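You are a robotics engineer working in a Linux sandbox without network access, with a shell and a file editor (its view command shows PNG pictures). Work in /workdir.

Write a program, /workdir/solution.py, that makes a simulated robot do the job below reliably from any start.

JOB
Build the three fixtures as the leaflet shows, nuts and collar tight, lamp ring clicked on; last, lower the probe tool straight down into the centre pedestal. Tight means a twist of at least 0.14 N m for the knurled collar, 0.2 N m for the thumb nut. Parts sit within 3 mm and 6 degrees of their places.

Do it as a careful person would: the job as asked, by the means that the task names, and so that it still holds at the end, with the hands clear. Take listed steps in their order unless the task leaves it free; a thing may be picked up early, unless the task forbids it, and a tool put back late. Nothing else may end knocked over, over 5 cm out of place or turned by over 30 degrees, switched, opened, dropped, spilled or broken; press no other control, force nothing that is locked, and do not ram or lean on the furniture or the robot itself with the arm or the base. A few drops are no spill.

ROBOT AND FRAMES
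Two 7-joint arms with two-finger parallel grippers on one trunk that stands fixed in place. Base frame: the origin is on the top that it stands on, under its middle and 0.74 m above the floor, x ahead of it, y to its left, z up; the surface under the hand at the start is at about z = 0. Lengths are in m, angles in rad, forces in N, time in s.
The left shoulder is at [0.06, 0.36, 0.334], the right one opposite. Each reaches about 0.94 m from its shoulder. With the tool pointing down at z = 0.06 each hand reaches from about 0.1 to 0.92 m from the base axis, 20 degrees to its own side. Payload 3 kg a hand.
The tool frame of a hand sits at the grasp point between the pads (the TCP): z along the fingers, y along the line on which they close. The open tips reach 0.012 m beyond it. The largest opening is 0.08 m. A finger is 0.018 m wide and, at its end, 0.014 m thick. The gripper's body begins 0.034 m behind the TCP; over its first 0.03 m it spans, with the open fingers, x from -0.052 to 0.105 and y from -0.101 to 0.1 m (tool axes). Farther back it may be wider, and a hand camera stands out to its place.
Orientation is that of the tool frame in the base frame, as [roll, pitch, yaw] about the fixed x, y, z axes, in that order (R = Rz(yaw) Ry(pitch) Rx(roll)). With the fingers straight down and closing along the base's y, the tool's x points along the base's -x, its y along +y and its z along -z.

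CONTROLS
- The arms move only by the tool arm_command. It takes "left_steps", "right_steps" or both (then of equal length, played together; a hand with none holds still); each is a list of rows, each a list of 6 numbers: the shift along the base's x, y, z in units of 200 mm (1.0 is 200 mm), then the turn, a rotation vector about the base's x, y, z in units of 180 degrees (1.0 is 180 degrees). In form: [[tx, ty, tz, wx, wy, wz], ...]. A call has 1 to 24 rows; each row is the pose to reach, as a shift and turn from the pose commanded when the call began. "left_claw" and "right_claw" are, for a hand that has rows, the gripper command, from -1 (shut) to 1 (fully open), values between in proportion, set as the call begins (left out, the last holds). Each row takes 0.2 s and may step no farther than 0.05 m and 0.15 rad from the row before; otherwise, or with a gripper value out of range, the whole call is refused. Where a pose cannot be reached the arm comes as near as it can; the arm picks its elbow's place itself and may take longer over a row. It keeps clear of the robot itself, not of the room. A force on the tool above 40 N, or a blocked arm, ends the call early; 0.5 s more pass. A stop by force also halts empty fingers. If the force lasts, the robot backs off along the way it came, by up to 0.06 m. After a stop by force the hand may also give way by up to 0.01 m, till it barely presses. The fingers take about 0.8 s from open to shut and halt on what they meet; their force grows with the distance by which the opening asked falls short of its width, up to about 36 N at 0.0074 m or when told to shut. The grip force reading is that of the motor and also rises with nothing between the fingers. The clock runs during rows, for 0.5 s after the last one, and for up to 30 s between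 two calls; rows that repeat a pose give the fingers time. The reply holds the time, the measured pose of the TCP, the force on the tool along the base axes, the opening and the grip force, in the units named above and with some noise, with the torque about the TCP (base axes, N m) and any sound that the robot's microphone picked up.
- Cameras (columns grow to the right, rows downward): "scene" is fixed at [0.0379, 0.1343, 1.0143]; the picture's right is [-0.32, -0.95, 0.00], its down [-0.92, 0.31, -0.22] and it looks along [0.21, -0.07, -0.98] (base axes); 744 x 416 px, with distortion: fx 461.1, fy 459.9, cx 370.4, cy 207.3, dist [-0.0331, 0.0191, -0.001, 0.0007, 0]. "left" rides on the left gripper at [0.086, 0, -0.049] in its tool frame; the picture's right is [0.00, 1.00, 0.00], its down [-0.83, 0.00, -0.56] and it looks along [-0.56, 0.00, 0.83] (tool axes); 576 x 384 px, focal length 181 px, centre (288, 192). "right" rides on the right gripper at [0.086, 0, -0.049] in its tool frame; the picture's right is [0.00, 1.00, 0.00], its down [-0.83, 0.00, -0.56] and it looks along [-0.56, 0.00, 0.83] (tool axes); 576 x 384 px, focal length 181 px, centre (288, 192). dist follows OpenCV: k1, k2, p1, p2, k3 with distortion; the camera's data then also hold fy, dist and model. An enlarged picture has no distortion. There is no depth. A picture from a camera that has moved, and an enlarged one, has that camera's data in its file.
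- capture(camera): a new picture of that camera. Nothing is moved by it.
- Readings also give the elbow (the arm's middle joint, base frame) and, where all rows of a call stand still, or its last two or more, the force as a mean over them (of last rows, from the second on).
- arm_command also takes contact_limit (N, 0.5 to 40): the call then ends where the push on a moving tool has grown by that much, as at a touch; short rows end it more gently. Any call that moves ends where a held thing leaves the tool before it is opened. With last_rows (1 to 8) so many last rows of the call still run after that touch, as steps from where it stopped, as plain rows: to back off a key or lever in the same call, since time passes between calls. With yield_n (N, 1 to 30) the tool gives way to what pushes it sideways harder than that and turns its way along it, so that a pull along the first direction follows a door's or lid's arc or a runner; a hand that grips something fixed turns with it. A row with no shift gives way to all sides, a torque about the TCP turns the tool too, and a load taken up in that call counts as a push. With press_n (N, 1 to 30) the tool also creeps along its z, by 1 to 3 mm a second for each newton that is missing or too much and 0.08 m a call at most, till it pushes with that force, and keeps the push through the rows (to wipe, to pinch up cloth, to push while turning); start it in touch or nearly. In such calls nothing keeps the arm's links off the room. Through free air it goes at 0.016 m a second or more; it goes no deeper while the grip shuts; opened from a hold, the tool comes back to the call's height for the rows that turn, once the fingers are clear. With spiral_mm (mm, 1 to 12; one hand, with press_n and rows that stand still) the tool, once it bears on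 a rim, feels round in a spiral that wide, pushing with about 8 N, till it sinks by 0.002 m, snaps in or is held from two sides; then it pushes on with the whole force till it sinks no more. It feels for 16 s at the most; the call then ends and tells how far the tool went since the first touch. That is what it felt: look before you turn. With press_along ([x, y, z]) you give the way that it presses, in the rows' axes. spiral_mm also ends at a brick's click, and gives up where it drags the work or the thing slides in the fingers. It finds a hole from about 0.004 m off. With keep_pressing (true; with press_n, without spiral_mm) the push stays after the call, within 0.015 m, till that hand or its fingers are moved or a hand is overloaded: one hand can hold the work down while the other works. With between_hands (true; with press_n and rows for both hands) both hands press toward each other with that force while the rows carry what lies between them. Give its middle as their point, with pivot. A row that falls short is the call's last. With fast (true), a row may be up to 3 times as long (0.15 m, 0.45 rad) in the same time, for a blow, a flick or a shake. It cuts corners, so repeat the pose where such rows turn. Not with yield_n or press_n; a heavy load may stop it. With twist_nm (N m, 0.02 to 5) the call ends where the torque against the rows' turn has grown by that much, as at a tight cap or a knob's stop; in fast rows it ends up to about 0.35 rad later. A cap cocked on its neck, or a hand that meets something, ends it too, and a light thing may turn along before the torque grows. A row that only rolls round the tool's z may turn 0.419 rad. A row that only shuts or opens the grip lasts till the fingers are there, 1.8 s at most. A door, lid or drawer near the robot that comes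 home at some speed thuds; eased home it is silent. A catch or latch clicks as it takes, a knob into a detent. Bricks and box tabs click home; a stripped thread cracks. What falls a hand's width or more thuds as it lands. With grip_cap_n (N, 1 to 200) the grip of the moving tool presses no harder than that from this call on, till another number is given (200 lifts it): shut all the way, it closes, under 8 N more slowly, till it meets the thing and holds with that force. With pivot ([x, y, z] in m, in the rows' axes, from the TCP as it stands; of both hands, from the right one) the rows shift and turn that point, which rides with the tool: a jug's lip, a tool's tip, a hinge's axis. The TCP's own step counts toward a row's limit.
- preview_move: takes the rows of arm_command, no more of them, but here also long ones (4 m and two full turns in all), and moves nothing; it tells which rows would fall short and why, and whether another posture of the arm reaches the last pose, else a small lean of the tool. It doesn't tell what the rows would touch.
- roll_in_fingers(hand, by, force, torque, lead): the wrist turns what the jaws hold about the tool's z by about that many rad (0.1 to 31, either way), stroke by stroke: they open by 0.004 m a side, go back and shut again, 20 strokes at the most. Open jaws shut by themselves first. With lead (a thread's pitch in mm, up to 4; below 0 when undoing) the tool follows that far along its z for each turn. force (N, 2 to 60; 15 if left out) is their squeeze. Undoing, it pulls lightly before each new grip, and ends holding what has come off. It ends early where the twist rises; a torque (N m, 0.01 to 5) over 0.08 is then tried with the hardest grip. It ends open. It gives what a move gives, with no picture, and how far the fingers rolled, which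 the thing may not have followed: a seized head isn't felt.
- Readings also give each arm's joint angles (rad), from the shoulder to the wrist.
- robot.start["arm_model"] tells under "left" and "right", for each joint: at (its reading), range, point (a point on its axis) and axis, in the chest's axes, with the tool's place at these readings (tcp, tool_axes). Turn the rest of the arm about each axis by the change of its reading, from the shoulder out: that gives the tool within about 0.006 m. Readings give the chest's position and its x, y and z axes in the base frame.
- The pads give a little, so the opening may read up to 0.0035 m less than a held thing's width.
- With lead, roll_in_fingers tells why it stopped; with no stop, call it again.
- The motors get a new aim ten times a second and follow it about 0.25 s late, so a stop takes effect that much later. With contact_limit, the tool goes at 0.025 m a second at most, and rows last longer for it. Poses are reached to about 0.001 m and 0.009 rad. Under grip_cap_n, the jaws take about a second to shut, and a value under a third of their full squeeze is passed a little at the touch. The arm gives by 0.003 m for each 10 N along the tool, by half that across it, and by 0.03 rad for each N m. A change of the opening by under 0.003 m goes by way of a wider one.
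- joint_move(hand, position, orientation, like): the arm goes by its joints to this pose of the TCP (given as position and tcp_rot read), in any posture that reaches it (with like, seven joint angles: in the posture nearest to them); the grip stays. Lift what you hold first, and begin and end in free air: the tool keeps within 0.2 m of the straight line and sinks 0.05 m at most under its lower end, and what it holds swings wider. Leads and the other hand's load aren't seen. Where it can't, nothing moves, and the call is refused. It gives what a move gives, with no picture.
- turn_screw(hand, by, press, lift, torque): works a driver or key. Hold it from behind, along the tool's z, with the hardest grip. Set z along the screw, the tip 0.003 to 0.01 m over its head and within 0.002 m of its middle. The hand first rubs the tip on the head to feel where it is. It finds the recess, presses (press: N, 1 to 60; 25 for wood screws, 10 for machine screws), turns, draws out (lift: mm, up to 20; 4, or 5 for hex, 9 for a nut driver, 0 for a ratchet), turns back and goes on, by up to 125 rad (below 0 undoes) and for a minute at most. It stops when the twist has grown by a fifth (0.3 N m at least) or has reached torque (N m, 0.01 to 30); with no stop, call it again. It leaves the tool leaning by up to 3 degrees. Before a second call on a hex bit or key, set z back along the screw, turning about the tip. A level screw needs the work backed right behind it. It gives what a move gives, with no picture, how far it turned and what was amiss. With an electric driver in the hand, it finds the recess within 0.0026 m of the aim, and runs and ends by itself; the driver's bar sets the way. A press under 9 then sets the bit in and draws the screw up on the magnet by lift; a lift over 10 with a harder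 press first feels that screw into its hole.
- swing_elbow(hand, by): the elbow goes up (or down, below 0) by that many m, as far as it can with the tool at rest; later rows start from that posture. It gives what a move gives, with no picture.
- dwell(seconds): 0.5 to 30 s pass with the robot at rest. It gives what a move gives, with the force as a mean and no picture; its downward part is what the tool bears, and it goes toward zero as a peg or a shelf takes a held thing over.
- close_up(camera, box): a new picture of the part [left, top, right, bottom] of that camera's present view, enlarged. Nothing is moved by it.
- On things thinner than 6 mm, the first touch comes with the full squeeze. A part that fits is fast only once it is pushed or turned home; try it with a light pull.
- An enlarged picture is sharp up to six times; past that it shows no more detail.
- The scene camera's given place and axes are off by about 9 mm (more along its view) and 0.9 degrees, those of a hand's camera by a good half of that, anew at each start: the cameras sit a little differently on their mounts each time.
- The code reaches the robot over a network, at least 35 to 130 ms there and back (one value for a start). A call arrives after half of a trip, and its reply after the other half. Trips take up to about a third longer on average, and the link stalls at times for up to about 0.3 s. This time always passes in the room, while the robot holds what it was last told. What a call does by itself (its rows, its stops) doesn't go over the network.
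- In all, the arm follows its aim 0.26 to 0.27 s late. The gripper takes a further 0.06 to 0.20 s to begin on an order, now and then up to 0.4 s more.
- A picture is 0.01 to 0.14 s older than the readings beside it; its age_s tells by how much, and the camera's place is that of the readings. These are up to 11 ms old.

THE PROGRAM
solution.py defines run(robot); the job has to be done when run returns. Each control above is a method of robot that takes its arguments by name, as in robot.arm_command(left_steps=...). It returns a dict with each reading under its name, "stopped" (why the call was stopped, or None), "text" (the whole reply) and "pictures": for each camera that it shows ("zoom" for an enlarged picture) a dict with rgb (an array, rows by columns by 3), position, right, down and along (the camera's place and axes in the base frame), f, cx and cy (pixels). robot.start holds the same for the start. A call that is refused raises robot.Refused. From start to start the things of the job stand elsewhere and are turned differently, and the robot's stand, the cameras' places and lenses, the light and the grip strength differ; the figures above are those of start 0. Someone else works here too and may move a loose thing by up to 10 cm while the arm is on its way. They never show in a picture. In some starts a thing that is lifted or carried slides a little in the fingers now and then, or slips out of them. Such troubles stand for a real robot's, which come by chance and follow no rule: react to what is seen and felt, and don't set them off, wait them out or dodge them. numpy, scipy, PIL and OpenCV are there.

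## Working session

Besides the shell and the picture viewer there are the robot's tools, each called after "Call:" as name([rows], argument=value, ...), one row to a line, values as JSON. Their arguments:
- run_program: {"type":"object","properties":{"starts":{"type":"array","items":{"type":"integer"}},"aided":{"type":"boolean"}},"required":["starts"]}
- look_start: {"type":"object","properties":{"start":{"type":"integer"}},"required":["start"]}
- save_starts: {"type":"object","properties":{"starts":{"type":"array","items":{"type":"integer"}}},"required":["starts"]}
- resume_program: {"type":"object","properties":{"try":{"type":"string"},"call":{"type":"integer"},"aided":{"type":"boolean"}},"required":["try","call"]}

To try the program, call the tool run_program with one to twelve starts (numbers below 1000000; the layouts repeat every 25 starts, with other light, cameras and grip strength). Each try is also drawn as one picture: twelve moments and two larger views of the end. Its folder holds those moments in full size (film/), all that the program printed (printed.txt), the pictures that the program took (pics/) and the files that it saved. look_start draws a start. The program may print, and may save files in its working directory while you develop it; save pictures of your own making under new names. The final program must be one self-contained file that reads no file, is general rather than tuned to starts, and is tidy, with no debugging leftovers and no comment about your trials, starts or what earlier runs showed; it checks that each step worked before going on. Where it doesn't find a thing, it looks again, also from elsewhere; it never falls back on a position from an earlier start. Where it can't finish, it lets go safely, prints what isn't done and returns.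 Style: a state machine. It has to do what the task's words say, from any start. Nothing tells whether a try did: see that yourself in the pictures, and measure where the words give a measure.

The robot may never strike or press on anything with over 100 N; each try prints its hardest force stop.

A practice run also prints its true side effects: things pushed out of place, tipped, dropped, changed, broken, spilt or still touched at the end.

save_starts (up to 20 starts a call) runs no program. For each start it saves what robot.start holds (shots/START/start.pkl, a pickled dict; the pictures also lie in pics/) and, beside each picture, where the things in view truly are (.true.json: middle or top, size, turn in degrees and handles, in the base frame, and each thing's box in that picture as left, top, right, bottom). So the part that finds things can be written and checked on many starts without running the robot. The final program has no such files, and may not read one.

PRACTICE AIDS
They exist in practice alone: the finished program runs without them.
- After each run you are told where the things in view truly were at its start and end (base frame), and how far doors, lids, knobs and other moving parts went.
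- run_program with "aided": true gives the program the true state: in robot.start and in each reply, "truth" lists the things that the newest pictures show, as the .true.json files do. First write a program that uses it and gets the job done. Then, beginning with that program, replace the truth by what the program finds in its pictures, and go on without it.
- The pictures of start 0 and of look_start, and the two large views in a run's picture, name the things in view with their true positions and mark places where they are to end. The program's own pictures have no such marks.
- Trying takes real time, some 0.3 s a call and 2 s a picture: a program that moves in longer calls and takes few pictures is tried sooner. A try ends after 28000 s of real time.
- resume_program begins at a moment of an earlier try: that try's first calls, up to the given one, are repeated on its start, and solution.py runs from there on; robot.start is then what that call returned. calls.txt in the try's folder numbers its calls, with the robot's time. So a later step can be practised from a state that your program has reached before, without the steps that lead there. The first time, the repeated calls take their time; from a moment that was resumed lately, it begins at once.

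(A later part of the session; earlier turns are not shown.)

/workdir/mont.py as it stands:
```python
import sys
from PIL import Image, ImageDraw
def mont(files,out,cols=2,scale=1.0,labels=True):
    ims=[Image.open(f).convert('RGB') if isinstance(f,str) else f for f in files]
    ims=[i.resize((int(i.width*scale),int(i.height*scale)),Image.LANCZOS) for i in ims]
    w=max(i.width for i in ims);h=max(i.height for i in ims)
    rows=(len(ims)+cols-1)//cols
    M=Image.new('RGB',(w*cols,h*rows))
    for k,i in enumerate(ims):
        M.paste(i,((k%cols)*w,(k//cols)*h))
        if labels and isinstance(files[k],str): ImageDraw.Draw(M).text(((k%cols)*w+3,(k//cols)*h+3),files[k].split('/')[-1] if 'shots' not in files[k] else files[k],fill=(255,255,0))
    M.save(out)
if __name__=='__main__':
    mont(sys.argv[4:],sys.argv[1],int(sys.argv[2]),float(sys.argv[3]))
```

View /workdir/v/a.png

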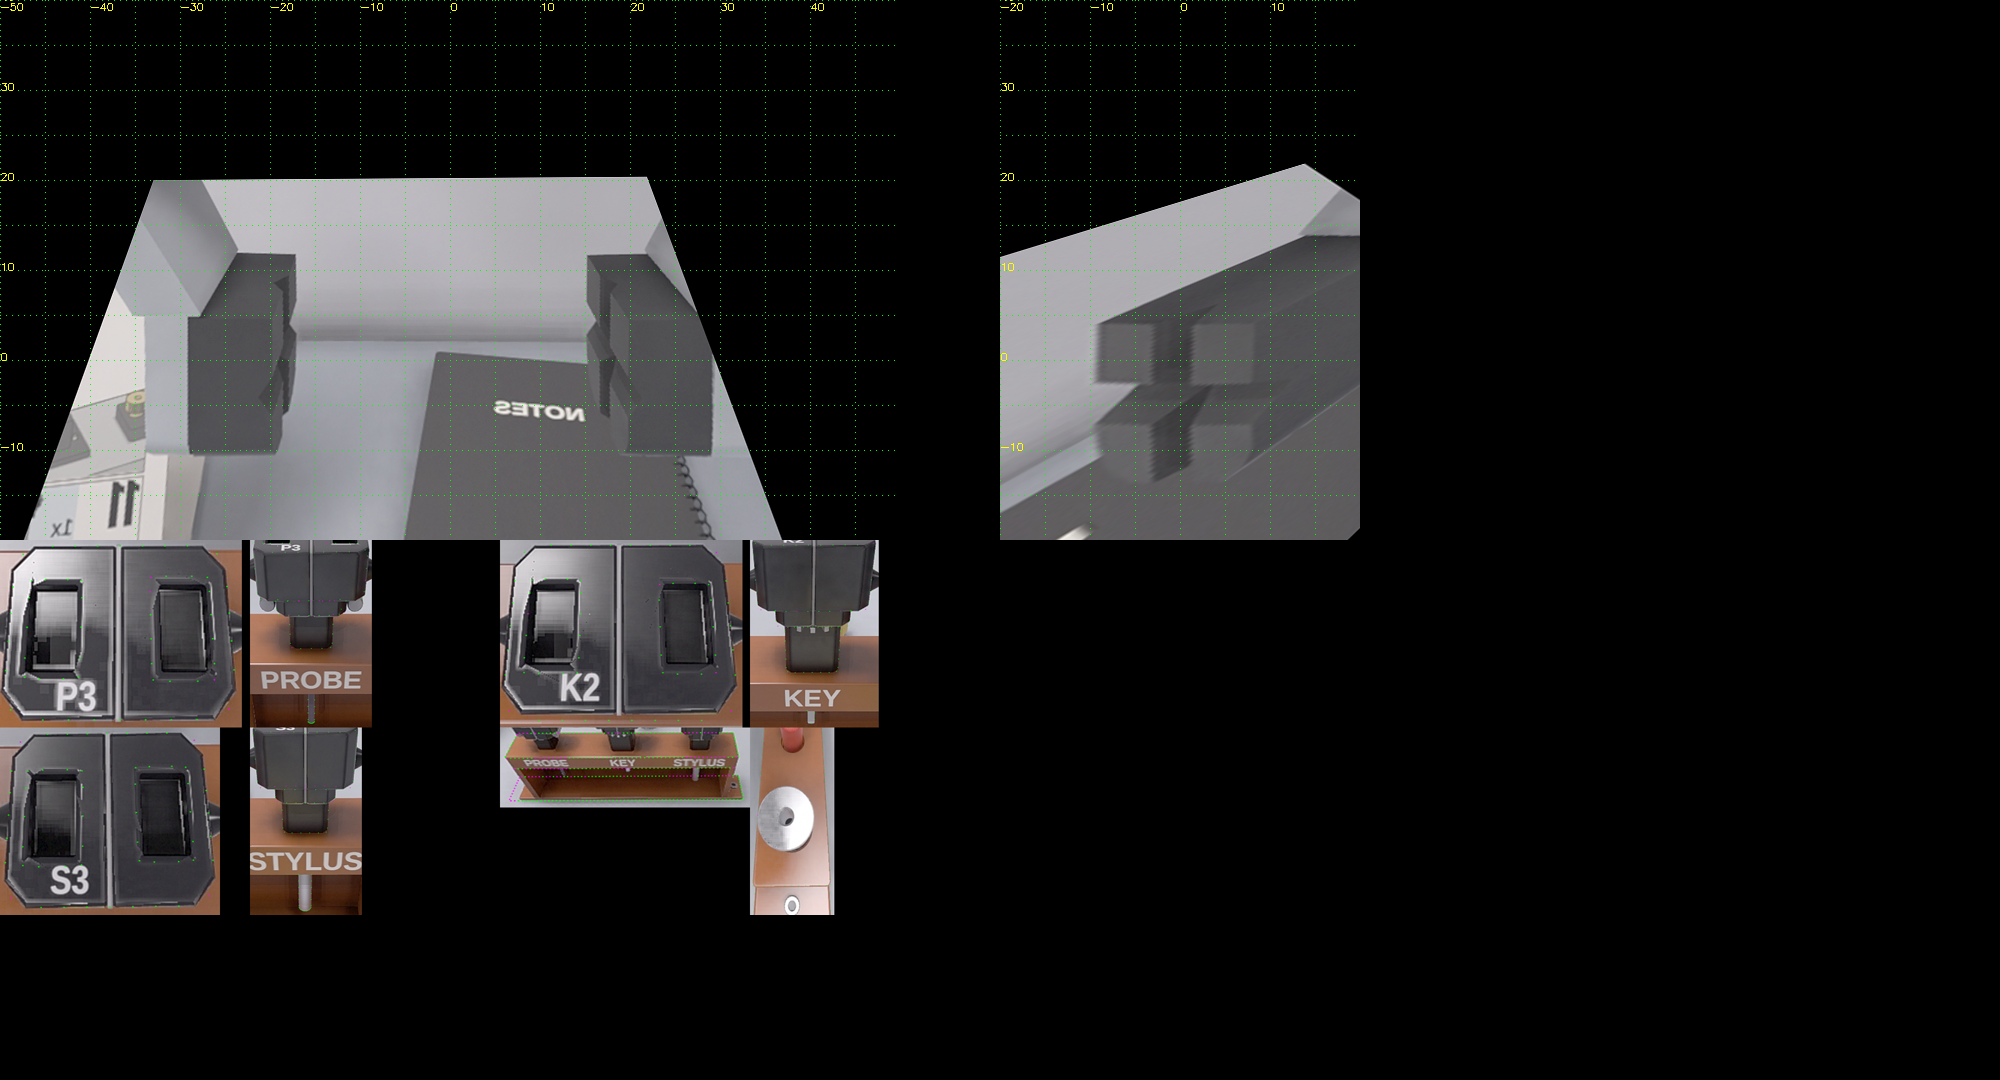

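```bash
cd /workdir && ls && cat src/a_head.py && cat src/c_fit.py && cat dev.py
```

```text
body.py
cal0.py
dev.py
lib0.py
meas.py
meas2.py
meas3.py
meas4.py
mont.py
mount0.pkl
pics
runs
shots
solution.py
src
start0
t1.py
v
vis0.py
"""Builds the three fixtures of the FIXTURE ROW leaflet with two arms and their hand cameras."""
import re

import cv2
import numpy as np
from scipy.optimize import least_squares
from scipy.spatial.transform import Rotation

MM = 0.001
DEG = np.pi / 180
UP = np.array([0.0, 0.0, 1.0])
HANDS = ("left", "right")


# ---------------------------------------------------------------- geometry

def turn(vector):
    return Rotation.from_rotvec(vector).as_matrix()


def turn_of(matrix):
    return Rotation.from_matrix(matrix).as_rotvec()


def wrap(angle, period=2 * np.pi):
    return (angle + period / 2) % period - period / 2


def unit(vector):
    return vector / np.linalg.norm(vector, axis=-1, keepdims=True)


class Pose:
    """A rigid placement: a position p and a rotation R."""

    def __init__(self, p=(0, 0, 0), R=None):
        self.p = np.array(p, float)
        self.R = np.eye(3) if R is None else R

    @staticmethod
    def level(p, yaw):
        return Pose(p, turn(UP * yaw))

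    def __mul__(self, other):
        return Pose(self.p + self.R @ other.p, self.R @ other.R)

    def inv(self):
        return Pose(-self.p @ self.R, self.R.T)

    def to_world(self, points):
        return np.asarray(points) @ self.R.T + self.p

    def to_local(self, points):
        return (np.asarray(points) - self.p) @ self.R

    def shifted(self, offset):
        return Pose(self.p + offset, self.R)

    @property
    def yaw(self):
        return np.arctan2(self.R[1, 0] - self.R[0, 1], self.R[0, 0] + self.R[1, 1])

    @property
    def tilt(self):
        return np.arccos(np.clip(self.R[2, 2], -1, 1))


class Prism:
    """An upright prism with a rounded-rectangle outline, given in mm.

    kind: "solid" has edges and hides things, "bulk" only hides things,
    "rim" is the mouth of a hole and "line" is a printed outline.
    """

    def __init__(self, kind, u, v, half_u, half_v, corner, low, high):
        self.kind = kind
        self.centre = np.array([u, v]) * MM
        self.half = np.array([half_u, half_v]) * MM
        self.corner, self.low, self.high = corner * MM, low * MM, high * MM

    def outline(self, spacing):
        """Points round the outline and the outward normal at each."""
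        a, b = self.half - self.corner
        points, normals = [], []
        for k, (su, sv) in enumerate(((1, 1), (-1, 1), (-1, -1), (1, -1))):
            if self.corner > 0.4 * MM:
                n = max(int(self.corner * np.pi / 2 / spacing), 5 if max(a, b) < 1e-6 else 1)
                angle = (k + (np.arange(n) + 0.5) / n) * np.pi / 2
                normals.append(np.c_[np.cos(angle), np.sin(angle)])
                points.append([su * a, sv * b] + self.corner * normals[-1])
            normal = np.array([(su - sv) / 2, (su + sv) / 2])
            half_side, along = (a, [1, 0]) if normal[1] else (b, [0, 1])
            n = int(2 * half_side / spacing + 0.5)
            if n:
                steps = ((np.arange(n) + 0.5) / n * 2 - 1) * half_side
                normals.append(np.tile(normal, (n, 1)))
                points.append(normal * self.half + steps[:, None] * along)
        return np.vstack(points) + self.centre, np.vstack(normals)

    def distance(self, points):
        """Signed distance of points (last axis x, y, z) from the prism."""
        q = np.abs(points[..., :2] - self.centre) - (self.half - self.corner)
        side = np.linalg.norm(np.maximum(q, 0), axis=-1) + np.minimum(q.max(-1), 0) - self.corner
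        ends = np.maximum(self.low - points[..., 2], points[..., 2] - self.high)
        return np.hypot(np.maximum(side, 0), np.maximum(ends, 0)) + np.minimum(np.maximum(side, ends), 0)


def box(half_u, half_v, corner, low, high, u=0, v=0, kind="solid"):
    return Prism(kind, u, v, half_u, half_v, corner, low, high)


def rod(radius, low, high, u=0, v=0, kind="solid"):
    return Prism(kind, u, v, radius, radius, radius, low, high)


def hole(radius, z, u=0, v=0):
    return Prism("rim", u, v, radius, radius, radius, z, z)


def pocket(half_u, half_v, corner, z, u=0, v=0, kind="rim"):
    return Prism(kind, u, v, half_u, half_v, corner, z, z)


def bodies(shape):
    return [prism for prism in shape if prism.kind in ("solid", "bulk")]


# ---------------------------------------------------------------- pictures and edge fitting

class View:
    """One picture with the place of its camera, corrected by the mount's calibration."""

    def __init__(self, picture, mount, blockers=()):
        self.rgb = picture["rgb"]
        self.f = picture["f"]
        self.middle = np.array([picture["cx"], picture["cy"]]) - 0.5
        self.size = np.array(self.rgb.shape[1::-1])
        self.given = given_camera(picture)
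        self.camera = self.given * mount
        self.blockers = list(blockers)
        self.smooth = cv2.GaussianBlur(self.rgb.astype(np.float32), (0, 0), 0.8)

    def project(self, points, camera=None):
        q = (camera or self.camera).to_local(points)
        depth = np.maximum(q[..., 2], 1e-3)
        return self.middle + self.f * q[..., :2] / depth[..., None], depth

    def inside(self, pixels, margin=2):
        return ((pixels >= margin) & (pixels <= self.size - 1 - margin)).all(-1)

    def sample(self, pixels, image=None):
        pixels = np.clip(pixels, -9, 9999).astype(np.float32)
        flat = pixels.reshape(len(pixels), -1, 2)
        image = self.smooth if image is None else image
        found = cv2.remap(image, flat, None, cv2.INTER_LINEAR, borderMode=cv2.BORDER_REPLICATE)
        return found.reshape(pixels.shape[:-1] + image.shape[2:])

    def on_plane(self, pixels, z):
        rays = np.c_[(np.atleast_2d(pixels) - self.middle) / self.f, np.ones(len(np.atleast_2d(pixels)))]
        rays = rays @ self.camera.R.T
        return self.camera.p + rays * ((z - self.camera.p[2]) / rays[:, 2:])


def given_camera(picture):
    axes = np.array([picture["right"], picture["down"], picture["along"]], float).T
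    return Pose(picture["position"], Rotation.from_matrix(axes).as_matrix())


RAY_STEPS = np.array([1.2, 2.2, 3.5, 5, 7, 10, 13, 17, 21, 26, 32, 38, 45, 53, 62, 72]) * MM


def hidden(points, eye, pose, shape, margin):
    """Which points the shape at this pose hides from the eye."""
    samples = points[:, None] + unit(eye - points)[:, None] * RAY_STEPS[:, None]
    local = pose.to_local(samples)
    covered = np.zeros(len(points), bool)
    for prism in bodies(shape):
        covered |= prism.distance(local).min(1) < margin
    return covered


def visible_edges(shape, pose, view, spacing):
    """The shape's edge points that the view sees: points and tangents (part frame), prism numbers."""
    eye = pose.to_local(view.camera.p)
    points, tangents, owners = [], [], []
    for number, prism in enumerate(shape):
        if prism.kind == "bulk":
            continue
        xy, normals = prism.outline(spacing)
        along = np.c_[-normals[:, 1], normals[:, 0], np.zeros(len(xy))]
        facing = ((eye[:2] - xy) * normals).sum(1) > 0.15 * np.abs(eye[2] - prism.low)
        every = np.ones(len(xy), bool)
        rings = [(prism.high, every if eye[2] > prism.high else facing & (prism.kind == "solid"))]
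        if prism.kind == "solid":
            rings.append((prism.low, facing if eye[2] > prism.low else every))
            fine, outward = prism.outline(0.15 * MM if prism.corner > 0.4 * MM else spacing)
            if (np.abs(eye[:2] - prism.centre) > prism.half).any():
                ahead = prism.centre - eye[:2]
                rays = fine - eye[:2]
                bearing = np.arctan2(rays @ [-ahead[1], ahead[0]], rays @ ahead)
                heights = np.arange(prism.low + 0.8 * MM, prism.high - 0.7 * MM, spacing)
                if np.linalg.norm(ahead) > 0.3 * abs(eye[2] - prism.high):
                    for k in (bearing.argmin(), bearing.argmax()):
                        points.append(np.c_[np.tile(fine[k], (len(heights), 1)), heights])
                        tangents.append(np.tile(UP, (len(heights), 1)))
                        owners.append(np.full(len(heights), number))
        for z, keep in rings:
            points.append(np.c_[xy, np.full(len(xy), z)][keep])
            tangents.append(along[keep])
            owners.append(np.full(keep.sum(), number))
    points, tangents, owners = np.vstack(points), np.vstack(tangents), np.concatenate(owners)
    world = pose.to_world(points)
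    keep = view.inside(view.project(world)[0], 4) & ~hidden(world, view.camera.p, pose, shape, -0.25 * MM)
    for other_pose, other_shape in view.blockers:
        keep &= ~hidden(world, view.camera.p, other_pose, other_shape, 0.5 * MM)
    return points[keep], tangents[keep], owners[keep]


class Edges:
    """The edge strength across each visible edge point of a shape in one view."""

    def __init__(self, shape, pose, view, reach, spacing):
        self.view = view
        self.points, tangents, self.owners = visible_edges(shape, pose, view, spacing)
        if len(self.points) == 0:
            return
        world = pose.to_world(self.points)
        self.pixels, depth = view.project(world)
        along = unit(view.project(world + tangents @ pose.R.T * 0.1 * MM)[0] - self.pixels + 1e-9)
        self.normals = along[:, ::-1] * [1, -1]
        self.scale = depth / view.f
        width = min(reach / np.median(self.scale) + 1.5, 110)
        self.offsets = np.arange(-round(2 * width), round(2 * width) + 1) / 2
        wide = np.arange(-round(2 * width) - 6, round(2 * width) + 7) / 2
        spots = self.pixels[:, None] + wide[:, None] * self.normals[:, None]
        profile = sum(view.sample(spots + k * along[:, None]) for k in (-1.5, 0, 1.5)) / 3
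        before, after = profile[:, 3:-9], profile[:, 9:-3]
        self.response = np.linalg.norm(after - before, axis=-1)
        level = np.maximum(np.linalg.norm(before, axis=-1), np.linalg.norm(after, axis=-1))
        self.strength = self.response / (level + 40)
        printed = np.array([prism.kind == "line" for prism in shape])[self.owners]
        if printed.any():
            grey = profile[printed].mean(-1)
            self.response[printed] = (grey[:, :-12] + grey[:, 12:]) / 2 - grey[:, 6:-6]
            sides = np.minimum(grey[:, :-12], grey[:, 12:])
            self.strength[printed] = np.maximum(sides - grey[:, 6:-6], 0) / (sides + 25)
        self.strength[~view.inside(spots[:, 6:-6])] = 0

    def match(self, reach):
        """For each point the best edge near it: its pixel and how much it counts."""
        r, rows = self.response, np.arange(len(self.points))
        peak = np.zeros(r.shape, bool)
        peak[:, 1:-1] = (r[:, 1:-1] >= r[:, :-2]) & (r[:, 1:-1] > r[:, 2:])
        distance = self.offsets * self.scale[:, None]
        width = np.maximum(reach, 1.5 * self.scale)[:, None]
        merit = peak * self.strength / (self.strength + 0.25) * np.exp(-(distance / width) ** 2)
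        k = np.clip(merit.argmax(1), 1, r.shape[1] - 2)
        left, top, right = r[rows, k - 1], r[rows, k], r[rows, k + 1]
        nudge = np.clip((left - right) / np.minimum(2 * (left - 2 * top + right), -1e-6), -0.5, 0.5)
        self.found = self.pixels + (self.offsets[k] + nudge / 2)[:, None] * self.normals
        self.weight = np.clip((self.strength[rows, k] - 0.025) / 0.07, 0, 1) * peak[rows, k]

    def errors(self, pose, camera=None):
        pixels = self.view.project(pose.to_world(self.points), camera)[0]
        return ((pixels - self.found) * self.normals).sum(1) * self.scale


def nudged(pose, step, axes, pivot):
    """The pose shifted and turned by a step of six numbers, given along axes and about a pivot."""
    R = turn(axes @ step[3:])
    return Pose(pivot + R @ (pose.p - pivot) + axes @ step[:3], R @ pose.R)


class Fit:
    """A fitted pose, with the share of the expected edges that the pictures confirm."""

    def __init__(self, pose, support, count):
        self.pose, self.support, self.count = pose, support, count


def shape_size(shape):
    return max(np.linalg.norm(np.abs(prism.centre) + prism.half) for prism in shape)


def fit_shape(shape, guess, views, spread, reach=1.5 * MM, axes=None, pivot=None):
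    """Fits a shape to the edges in the views. spread: how far each of the six freedoms may be off."""
    axes = np.eye(3) if axes is None else axes
    pivot = guess.p if pivot is None else pivot
    spread = np.maximum(np.array(spread, float), 1e-7)
    spacing = np.clip(shape_size(shape) / 25, 0.6 * MM, 3 * MM)
    step = np.zeros(6)
    reaches = [r for r in np.array([5, 3, 2, 1.2, 0.8]) * MM if r < reach]
    for reach in [reach] + reaches + [0.5 * MM, 0.4 * MM]:
        pose = nudged(guess, step, axes, pivot)
        sets = [Edges(shape, pose, view, 1.5 * reach, spacing) for view in views]
        sets = [edges for edges in sets if len(edges.points)]
        if not sets:
            return Fit(guess, 0.0, 0)
        for edges in sets:
            edges.match(reach)
        weight = np.concatenate([edges.weight for edges in sets])
        pixel = np.concatenate([edges.scale for edges in sets])

        def errors(trial):
            placed = nudged(guess, trial, axes, pivot)
            return np.concatenate([edges.errors(placed) for edges in sets])

        error = errors(step)
        slope = np.array([errors(step + 1e-5 * e) - error for e in np.eye(6)]).T / 1e-5
        noise = np.maximum(reach / 2.5, 0.6 * pixel)
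        change = np.zeros(6)
        for _ in range(6):
            w = 0.15 * weight / (noise ** 2 + (error + slope @ change) ** 2)
            system = slope.T @ (slope * w[:, None]) + np.diag(spread ** -2)
            change = np.linalg.solve(system, -slope.T @ (w * error) - step / spread ** 2)
        step = step + change
    close = np.abs(errors(step)) < np.maximum(0.45 * MM, 1.1 * pixel)
    return Fit(nudged(guess, step, axes, pivot), float(np.mean(close * np.minimum(2 * weight, 1))), len(close))


def scan_shape(shape, guess, views, steps, axes=None, pivot=None, keep=1):
    """Tries many small steps (rows of six numbers) and returns the poses whose edges match best."""
    axes = np.eye(3) if axes is None else axes
    pivot = guess.p if pivot is None else pivot
    size = shape_size(shape)
    score = np.zeros(len(steps))
    for view in views:
        points, tangents, _ = visible_edges(shape, guess, view, np.clip(size / 12, MM, 6 * MM))
        if len(points) == 0:
            continue
        world = guess.to_world(points)
        pixels, depth = view.project(world)
        along = unit(view.project(world + tangents @ guess.R.T * 0.1 * MM)[0] - pixels + 1e-9)
        doubled = np.c_[along[:, 1] ** 2 - along[:, 0] ** 2, -2 * along[:, 0] * along[:, 1]]
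        field = edge_field(view.smooth, max(0.45 * MM * view.f / np.median(depth), 0.7))
        for rotation in np.unique(steps[:, 3:], axis=0):
            chosen = np.flatnonzero((steps[:, 3:] == rotation).all(1))
            turned = nudged(guess, np.r_[0, 0, 0, rotation], axes, pivot).to_world(points)
            spots = view.project(turned + (steps[chosen, :3] @ axes.T)[:, None])[0]
            agree = (view.sample(spots, field) * doubled).sum(-1) * view.inside(spots, 0)
            score[chosen] += np.maximum(agree, 0).mean(1)
    weights = np.array([1, 1, 1, size, size, size])
    best = []
    while len(best) < keep and score.max() > -1:
        k = score.argmax()
        best.append(nudged(guess, steps[k], axes, pivot))
        score[np.linalg.norm((steps - steps[k]) * weights, axis=1) < 2.2 * MM] = -1
    return best or [guess]


def edge_field(image, blur):
    """Edge direction at each pixel as a doubled angle, its length saturating with contrast."""
    gx, gy = (cv2.Sobel(image, cv2.CV_32F, *d, ksize=3, scale=0.125) for d in ((1, 0), (0, 1)))
    xx, yy, xy = (gx * gx).sum(-1), (gy * gy).sum(-1), (gx * gy).sum(-1)
    floor = (0.03 * np.linalg.norm(image, axis=-1) + 1.5) ** 2
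    field = np.dstack([xx - yy, 2 * xy]) / (xx + yy + floor)[..., None]
    return cv2.GaussianBlur(field.astype(np.float32), (0, 0), blur)


def step_grid(*ranges):
    """All combinations of six ranges, each a (limit, stride) pair or 0."""
    lines = [np.arange(-round(r[0] / r[1]), round(r[0] / r[1]) + 1) * r[1] if r else [0.0] for r in ranges]
    return np.stack(np.meshgrid(*lines, indexing="ij"), -1).reshape(-1, 6)


def search_shape(shape, guess, views, steps, spread, axes=None, pivot=None, keep=3):
    """A scan followed by a fit of its best results."""
    starts = scan_shape(shape, guess, views, steps, axes, pivot, keep)
    fits = [fit_shape(shape, start, views, spread, 1.2 * MM, axes, pivot) for start in starts]
    return max(fits, key=lambda fit: fit.support)


"""helpers for offline work"""
import pickle,glob,os
from PIL import Image
from mont import mont
_src=''.join(open(f).read() for f in sorted(glob.glob('/workdir/src/[a-y]_*.py')))
exec(compile(_src,'solution_src','exec'))
np.set_printoptions(precision=2,suppress=True,linewidth=200)
def overlay(view,items,gamma=0.7,crop=None,scale=1,size=None):
    im=(255*(view.rgb/255)**gamma).astype(np.uint8)
    if scale!=1: im=cv2.resize(im,None,fx=scale,fy=scale,interpolation=cv2.INTER_CUBIC)
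    allp=[]
    for shape,pose in items:
        e=Edges(shape,pose,view,0.6*MM,np.clip(shape_size(shape)/25,0.6*MM,3*MM))
        if not len(e.points): continue
        e.match(0.4*MM); ok=(np.abs(e.errors(pose))<np.maximum(0.45*MM,1.1*e.scale))&(e.weight>0.25)
        allp.append(e.pixels)
        for p,o in zip(e.pixels,ok):
            cv2.circle(im,tuple(int(round(x*16)) for x in (p+.5)*scale-.5),12,(0,255,0) if o else (255,0,255),-1,cv2.LINE_AA,4)
    I=Image.fromarray(im)
    if crop and allp:
        a=np.vstack(allp)*scale; lo=a.min(0)-crop; hi=a.max(0)+crop
        I=I.crop((int(max(lo[0],0)),int(max(lo[1],0)),int(min(hi[0],I.width)),int(min(hi[1],I.height))))
    if size:
        k=min(size[0]/I.width,size[1]/I.height); I=I.resize((int(I.width*k),int(I.height*k)),Image.LANCZOS)
    return I.rotate(180)
def show(P): return '(%.1f %.1f %.1f yaw %.1f tilt %.1f)'%(*(P.p*1000),P.yaw/DEG,P.tilt/DEG)
```

```bash
cd /workdir && cat lib0.py && cat cal0.py && cat vis0.py | head -120 && ls runs shots start0/pics
```

```text
import numpy as np, time, pickle
from scipy.spatial.transform import Rotation as Rot
DOWN=np.array([[-1.,0,0],[0,1,0],[0,0,-1]])
def Rz(a): return Rot.from_rotvec([0,0,a]).as_matrix()
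def Ry(a): return Rot.from_rotvec([0,a,0]).as_matrix()
def Rx(a): return Rot.from_rotvec([a,0,0]).as_matrix()
def tool(yaw=0.,pitch=0.): return Rz(np.radians(yaw))@Ry(-np.radians(pitch))@DOWN
class Bot:
    def __init__(s,robot):
        s.r=robot; s.last=robot.start; s.shots=[]
    def pose(s,h):
        return np.array(s.last[h+'_position']),Rot.from_euler('xyz',s.last[h+'_tcp_rot']).as_matrix()
    def call(s,name,**k):
        r=getattr(s.r,name)(**k)
        if 'left_position' in r: s.last=r
        return r
    def move(s,h,p,R=None,step=0.045,**k):
        p0,R0=s.pose(h)
        if R is None: R=R0
        d=np.array(p)-p0; w=Rot.from_matrix(R@R0.T).as_rotvec()
        n=max(1,int(np.ceil(max(np.linalg.norm(d)/step,np.linalg.norm(w)/0.14))))
        done=0
        while done<n:
            m=min(24,n-done)
            rows=[list(d*(i+1)/n/0.2)+list(w*(i+1)/n/np.pi) for i in range(m)]
            r=s.call('arm_command',**{h+'_steps':rows},**k); done+=m
            if r['stopped']: print('STOP',r['stopped']); break
        return r
    def zoom(s,h,P,half,tag=''):
        p,R=s.pose(h)
        c=p+R@[0.086,0,-0.049]
        right=R@[0,1,0];down=R@[-0.8273,0,-0.5617];al=R@[-0.5617,0,0.8273]
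        d=np.array(P)-c; z=d@al
        u=288+181.1*(d@right)/z; v=192+181.1*(d@down)/z
        hw=max(48,181.1*half/z*1.5); hh=hw/1.5
        u=np.clip(u,hw,576-hw); v=np.clip(v,hh,384-hh)
        r=s.call('close_up',camera=h,box=[int(u-hw),int(v-hh),int(u+hw),int(v+hh)])
        s.shots.append(dict(tag=tag,hand=h,p=p,R=R,pic=r['pictures']['zoom']))
        return r
    def cam_at(s,h,P,dist,yaw=0,pitch=0,off=0):
        "camera dist from P, P on the ray 'off' degrees from the optical axis"
        R=tool(yaw,pitch)
        a=np.arctan2(0.5617,0.8273)+np.radians(off)
        ray=R@[-np.sin(a),0,np.cos(a)]
        return s.move(h,np.array(P)-dist*ray-R@[0.086,0,-0.049],R)
import pickle
from vis0 import *
from scipy.optimize import least_squares
from scipy.ndimage import map_coordinates, gaussian_filter
np.set_printoptions(precision=3,suppress=True,linewidth=200)
S=pickle.load(open('runs/005_start0/shots.pkl','rb'))
Z=[s for s in S if s['tag']=='platez']
rect0=np.array([[283,338.3,21,117.5],[280,364.5,-85.3,-19.7],[283.5,338.7,-232.7,-124]])/1000
def pts(rect,z,yaw):
    P=[];T=[]
    for x0,x1,y0,y1 in rect:
        t=np.linspace(0.06,0.94,24)
        for a,b in (((x0,y0),(x1,y0)),((x0,y1),(x1,y1)),((x0,y0),(x0,y1)),((x1,y0),(x1,y1))):
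            a=np.array(a+(z,));b=np.array(b+(z,)); P.append(a+t[:,None]*(b-a)); T.append(np.tile((b-a)/np.linalg.norm(b-a),(24,1)))
    R=rv([0,0,yaw]);o=np.array([0.31,-0.05,0])
    return (np.vstack(P)-o)@R.T+o,np.vstack(T)@R.T
for s in Z:
    s['g']=gaussian_filter(np.log(s['pic']['rgb'].astype(np.float32).mean(-1)+10),1.0)
def measure(s,m,P,T,wmm):
    uv,d=proj(s['pic'],m,P); t=proj(s['pic'],m,P+T*1e-3)[0]-uv; t/=np.linalg.norm(t,axis=1)[:,None]; n=t[:,::-1]*[1,-1]
    w=int(wmm*1e-3*s['pic']['f']/np.median(d))+5
    k=np.arange(-w,w+.01,0.5)
    q=uv[:,None]+k[None,:,None]*n[:,None]-0.5
    ok=(q.min(1)>1).all(1)&(q.max(1)<[574,382]).all(1)&(d>0)
    v=sum(map_coordinates(s['g'],[(q+j*t[:,None])[...,1],(q+j*t[:,None])[...,0]],order=1) for j in(-2,0,2))/3
    r=np.minimum(v[:,:-12],v[:,12:])-v[:,6:-6]; r2=(v[:,:-12]+v[:,12:])/2-v[:,6:-6]
    i=np.clip(r.argmax(1),2,r.shape[1]-3); a=np.arange(len(P))
    ok&=r[a,i]>0.08
    y0,y1,y2=r2[a,i-2],r2[a,i],r2[a,i+2]
    off=k[6:-6][i]+np.clip((y0-y2)/(2*(y0-2*y1+y2)-1e-9),-1,1)
    return ok,uv+n*off[:,None],n
x=np.r_[np.zeros(12),rect0.ravel(),0.010,0]
for wmm in (8,5,3,1.5,1,1):
    P,T=pts(x[12:24].reshape(3,4),x[24],x[25])
    M=[measure(s,x[:6] if s['hand']=='left' else x[6:12],P,T,wmm) for s in Z]
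    def res(x,split=False):
        P,T=pts(x[12:24].reshape(3,4),x[24],x[25]); out=[]
        for s,(ok,q,n) in zip(Z,M):
            uv,d=proj(s['pic'],x[:6] if s['hand']=='left' else x[6:12],P)
            out.append((((uv-q)*n).sum(1)*d/s['pic']['f']*1000)[ok])
        return out if split else np.concatenate(out)
    x=least_squares(res,x,loss='cauchy',f_scale=wmm/6,x_scale=0.001).x
    r=res(x); print(wmm,len(r),np.median(abs(r)),np.sqrt(np.mean(np.clip(r,-.6,.6)**2)))
print(x[:6]*1000,x[6:12]*1000); print(x[12:24].reshape(3,4)*1000,x[24:]*1000)
print([ (len(r),round(float(np.median(abs(r))),2)) for r in res(x,True) if len(r)])
pickle.dump({'left':x[:6],'right':x[6:12]},open('mount0.pkl','wb'))
P,T=pts(x[12:24].reshape(3,4),x[24],x[25])
for k in range(0,len(Z),3):
    def r2(d):
        out=[]
        for s in Z[k:k+3]:
            m=x[:6] if s['hand']=='left' else x[6:12]
            ok,q,n=s['M']
            o=np.array([0.31,-0.05,0.012])
            uv,dd=proj(s['pic'],m,(P-o)@rv([0,0,d[3]]).T+o+d[:3])
            out.append((((uv-q)*n).sum(1)*dd/s['pic']['f']*1000)[ok])
        return np.concatenate(out)
    for s in Z[k:k+3]: s['M']=measure(s,x[:6] if s['hand']=='left' else x[6:12],P,T,2)
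    f=least_squares(r2,np.zeros(4),loss='cauchy',f_scale=0.2,x_scale=0.001)
    print(Z[k]['hand'],Z[k]['p'],f.x*1000,np.median(abs(f.fun)).round(3),[ (np.array(s['pic']['position'])*1000-np.array(Z[k]['pic']['position'])*1000).round(1).tolist() for s in Z[k+1:k+3]],[Rot.from_matrix(camCR(s['pic'],np.zeros(6))[1]@camCR(Z[k]['pic'],np.zeros(6))[1].T).magnitude().__round__(4) for s in Z[k+1:k+3]])
import numpy as np, cv2
from scipy.spatial.transform import Rotation as Rot
def rv(w): return Rot.from_rotvec(w).as_matrix()
def camCR(pic,m):
    C=np.array([pic['right'],pic['down'],pic['along']],float).T
    U,_,Vt=np.linalg.svd(C); C=U@Vt
    return np.array(pic['position'])+C@m[:3], C@rv(m[3:])
def proj(pic,m,P):
    c,C=camCR(pic,m); Q=(P-c)@C
    return np.stack([pic['cx']+pic['f']*Q[...,0]/Q[...,2],pic['cy']+pic['f']*Q[...,1]/Q[...,2]],-1),Q[...,2]
def ortho(pic,m,x0,x1,y0,y1,z,res):
    xs=np.arange(x1,x0,-res); ys=np.arange(y1,y0,-res)
    P=np.stack(np.broadcast_arrays(xs[:,None],ys[None,:],z),-1)
    uv,d=proj(pic,m,P); uv[d<0]=-10
    uv=(uv-0.5).astype(np.float32)
    return cv2.remap(pic['rgb'],uv[...,0],uv[...,1],cv2.INTER_CUBIC)
def grid(im,x1,y1,res,step=0.01):
    im=im.copy();H,W=im.shape[:2]
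    for k in range(int((x1-H*res)/step),int(x1/step)+1):
        r=int(round((x1-k*step)/res))
        if 0<=r<H: im[r,::4]=(0,255,0); cv2.putText(im,'%d'%round(k*step*1000),(0,r),0,0.4,(255,255,0))
    for k in range(int(np.floor((y1-W*res)/step)),int(np.floor(y1/step))+1):
        c=int(round((y1-k*step)/res))
        if 0<=c<W: im[::4,c]=(0,255,0); cv2.putText(im,'%d'%round(k*step*1000),(c,12),0,0.4,(255,255,0))
    return im
runs:
002_start0
003_start0
004_start0
005_start0
006_start0
007_start0
008_start0
009_start0

shots:
0
1
10
11
2
3
4
5
6
7
8
9

start0/pics:
000_left.json
000_left.png
000_right.json
000_right.png
000_scene.json
000_scene.png
```

View /workdir/start0/pics/000_scene.png

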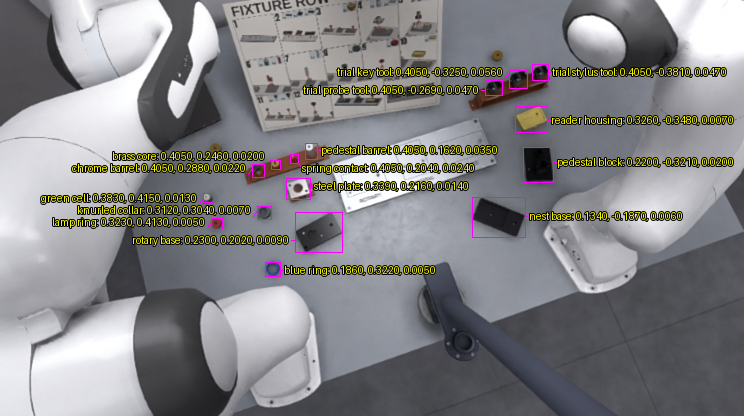

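```bash
cd /workdir && ls v | head -100; ls runs/009_start0 runs/009_start0/film; python3 -c "
import json
d=json.load(open('shots/0/pics/000_scene.true.json')) if False else None
" ; ls shots/0 shots/0/pics
```

```text
a.png
b.png
c.png
d.png
runs/009_start0:
calls.txt
film
film.png
pics
printed.txt
shots.pkl
solution.py

runs/009_start0/film:
00_0s.png
01_5s.png
02_20s.png
03_26s.png
04_31s.png
05_42s.png
06_48s.png
07_61s.png
08_67s.png
09_74s.png
10_85s.png
11_86s.png
shots/0:
pics
start.pkl

shots/0/pics:
000_left.json
000_left.png
000_left.true.json
000_right.json
000_right.png
000_right.true.json
000_scene.json
000_scene.png
000_scene.true.json
```

```bash
cd /workdir && for r in 002 003 004 005 006 007 008 009; do echo $r $(ls runs/${r}_start0/pics | grep png | wc -l); done; ls runs/002_start0/pics | head -40; cat shots/0/pics/000_scene.true.json | head -c 1500; ls pics | head
```

```text
002 12
003 6
004 17
005 93
006 3
007 3
008 7
009 17
000_left.json
000_left.png
000_right.json
000_right.png
000_scene.json
000_scene.png
001_zoom.json
001_zoom.png
002_zoom.json
002_zoom.png
003_zoom.json
003_zoom.png
004_zoom.json
004_zoom.png
005_zoom.json
005_zoom.png
006_zoom.json
006_zoom.png
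007_zoom.json
007_zoom.png
008_zoom.json
008_zoom.png
009_zoom.json
009_zoom.png
{"time_s": 0.0, "things": [{"name": "rotary base", "centre": [0.23, 0.202, 0.009], "size": [0.092, 0.052, 0.017], "yaw": -80.0, "tilt": 0, "foot_top_z": [0.0, 0.017], "box": [295, 212, 342, 252]}, {"name": "steel plate", "centre": [0.339, 0.216, 0.014], "size": [0.044, 0.038, 0.005], "yaw": -91.0, "tilt": 0, "foot_top_z": [0.011, 0.016], "box": [286, 178, 310, 199]}, {"name": "chrome barrel", "centre": [0.405, 0.288, 0.022], "size": [0.02, 0.02, 0.036], "yaw": -90.0, "tilt": 0, "foot_top_z": [0.004, 0.04], "box": [252, 164, 264, 177]}, {"name": "blue ring", "centre": [0.186, 0.322, 0.005], "size": [0.03, 0.03, 0.009], "yaw": -59.0, "tilt": 0, "foot_top_z": [0.0, 0.009], "box": [265, 262, 280, 276]}, {"name": "brass core", "centre": [0.405, 0.246, 0.02], "size": [0.018, 0.018, 0.031], "yaw": -90.0, "tilt": 0, "foot_top_z": [0.004, 0.035], "box": [271, 160, 280, 169]}, {"name": "trial key tool", "centre": [0.405, -0.325, 0.056], "size": [0.043, 0.021, 0.062], "yaw": -90.0, "tilt": 0, "foot_top_z": [0.026, 0.087], "box": [509, 70, 527, 88]}, {"name": "pedestal block", "centre": [0.22, -0.321, 0.02], "size": [0.061, 0.08, 0.04], "yaw": -108.0, "tilt": 0, "foot_top_z": [0.0, 0.04], "box": [523, 147, 553, 182]}, {"name": "green cell", "centre": [0.383, 0.415, 0.013], "size": [0.014, 0.014, 0.025], "yaw": -109.0, "tilt": 0, "foot_top_z": [0.0, 0.025], "box": [203, 193, 213, 202]}, {"name": "spring contact", "centre": [0.405, 0.204, 0.024], "size": [0.011, 0.011, 0.04], "yaw": -90.0,
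```

```bash
cd /workdir && python3 mont.py v/a.png 3 0.9 runs/002_start0/pics/00[1-9]_zoom.png
```

```text
(no output)
```

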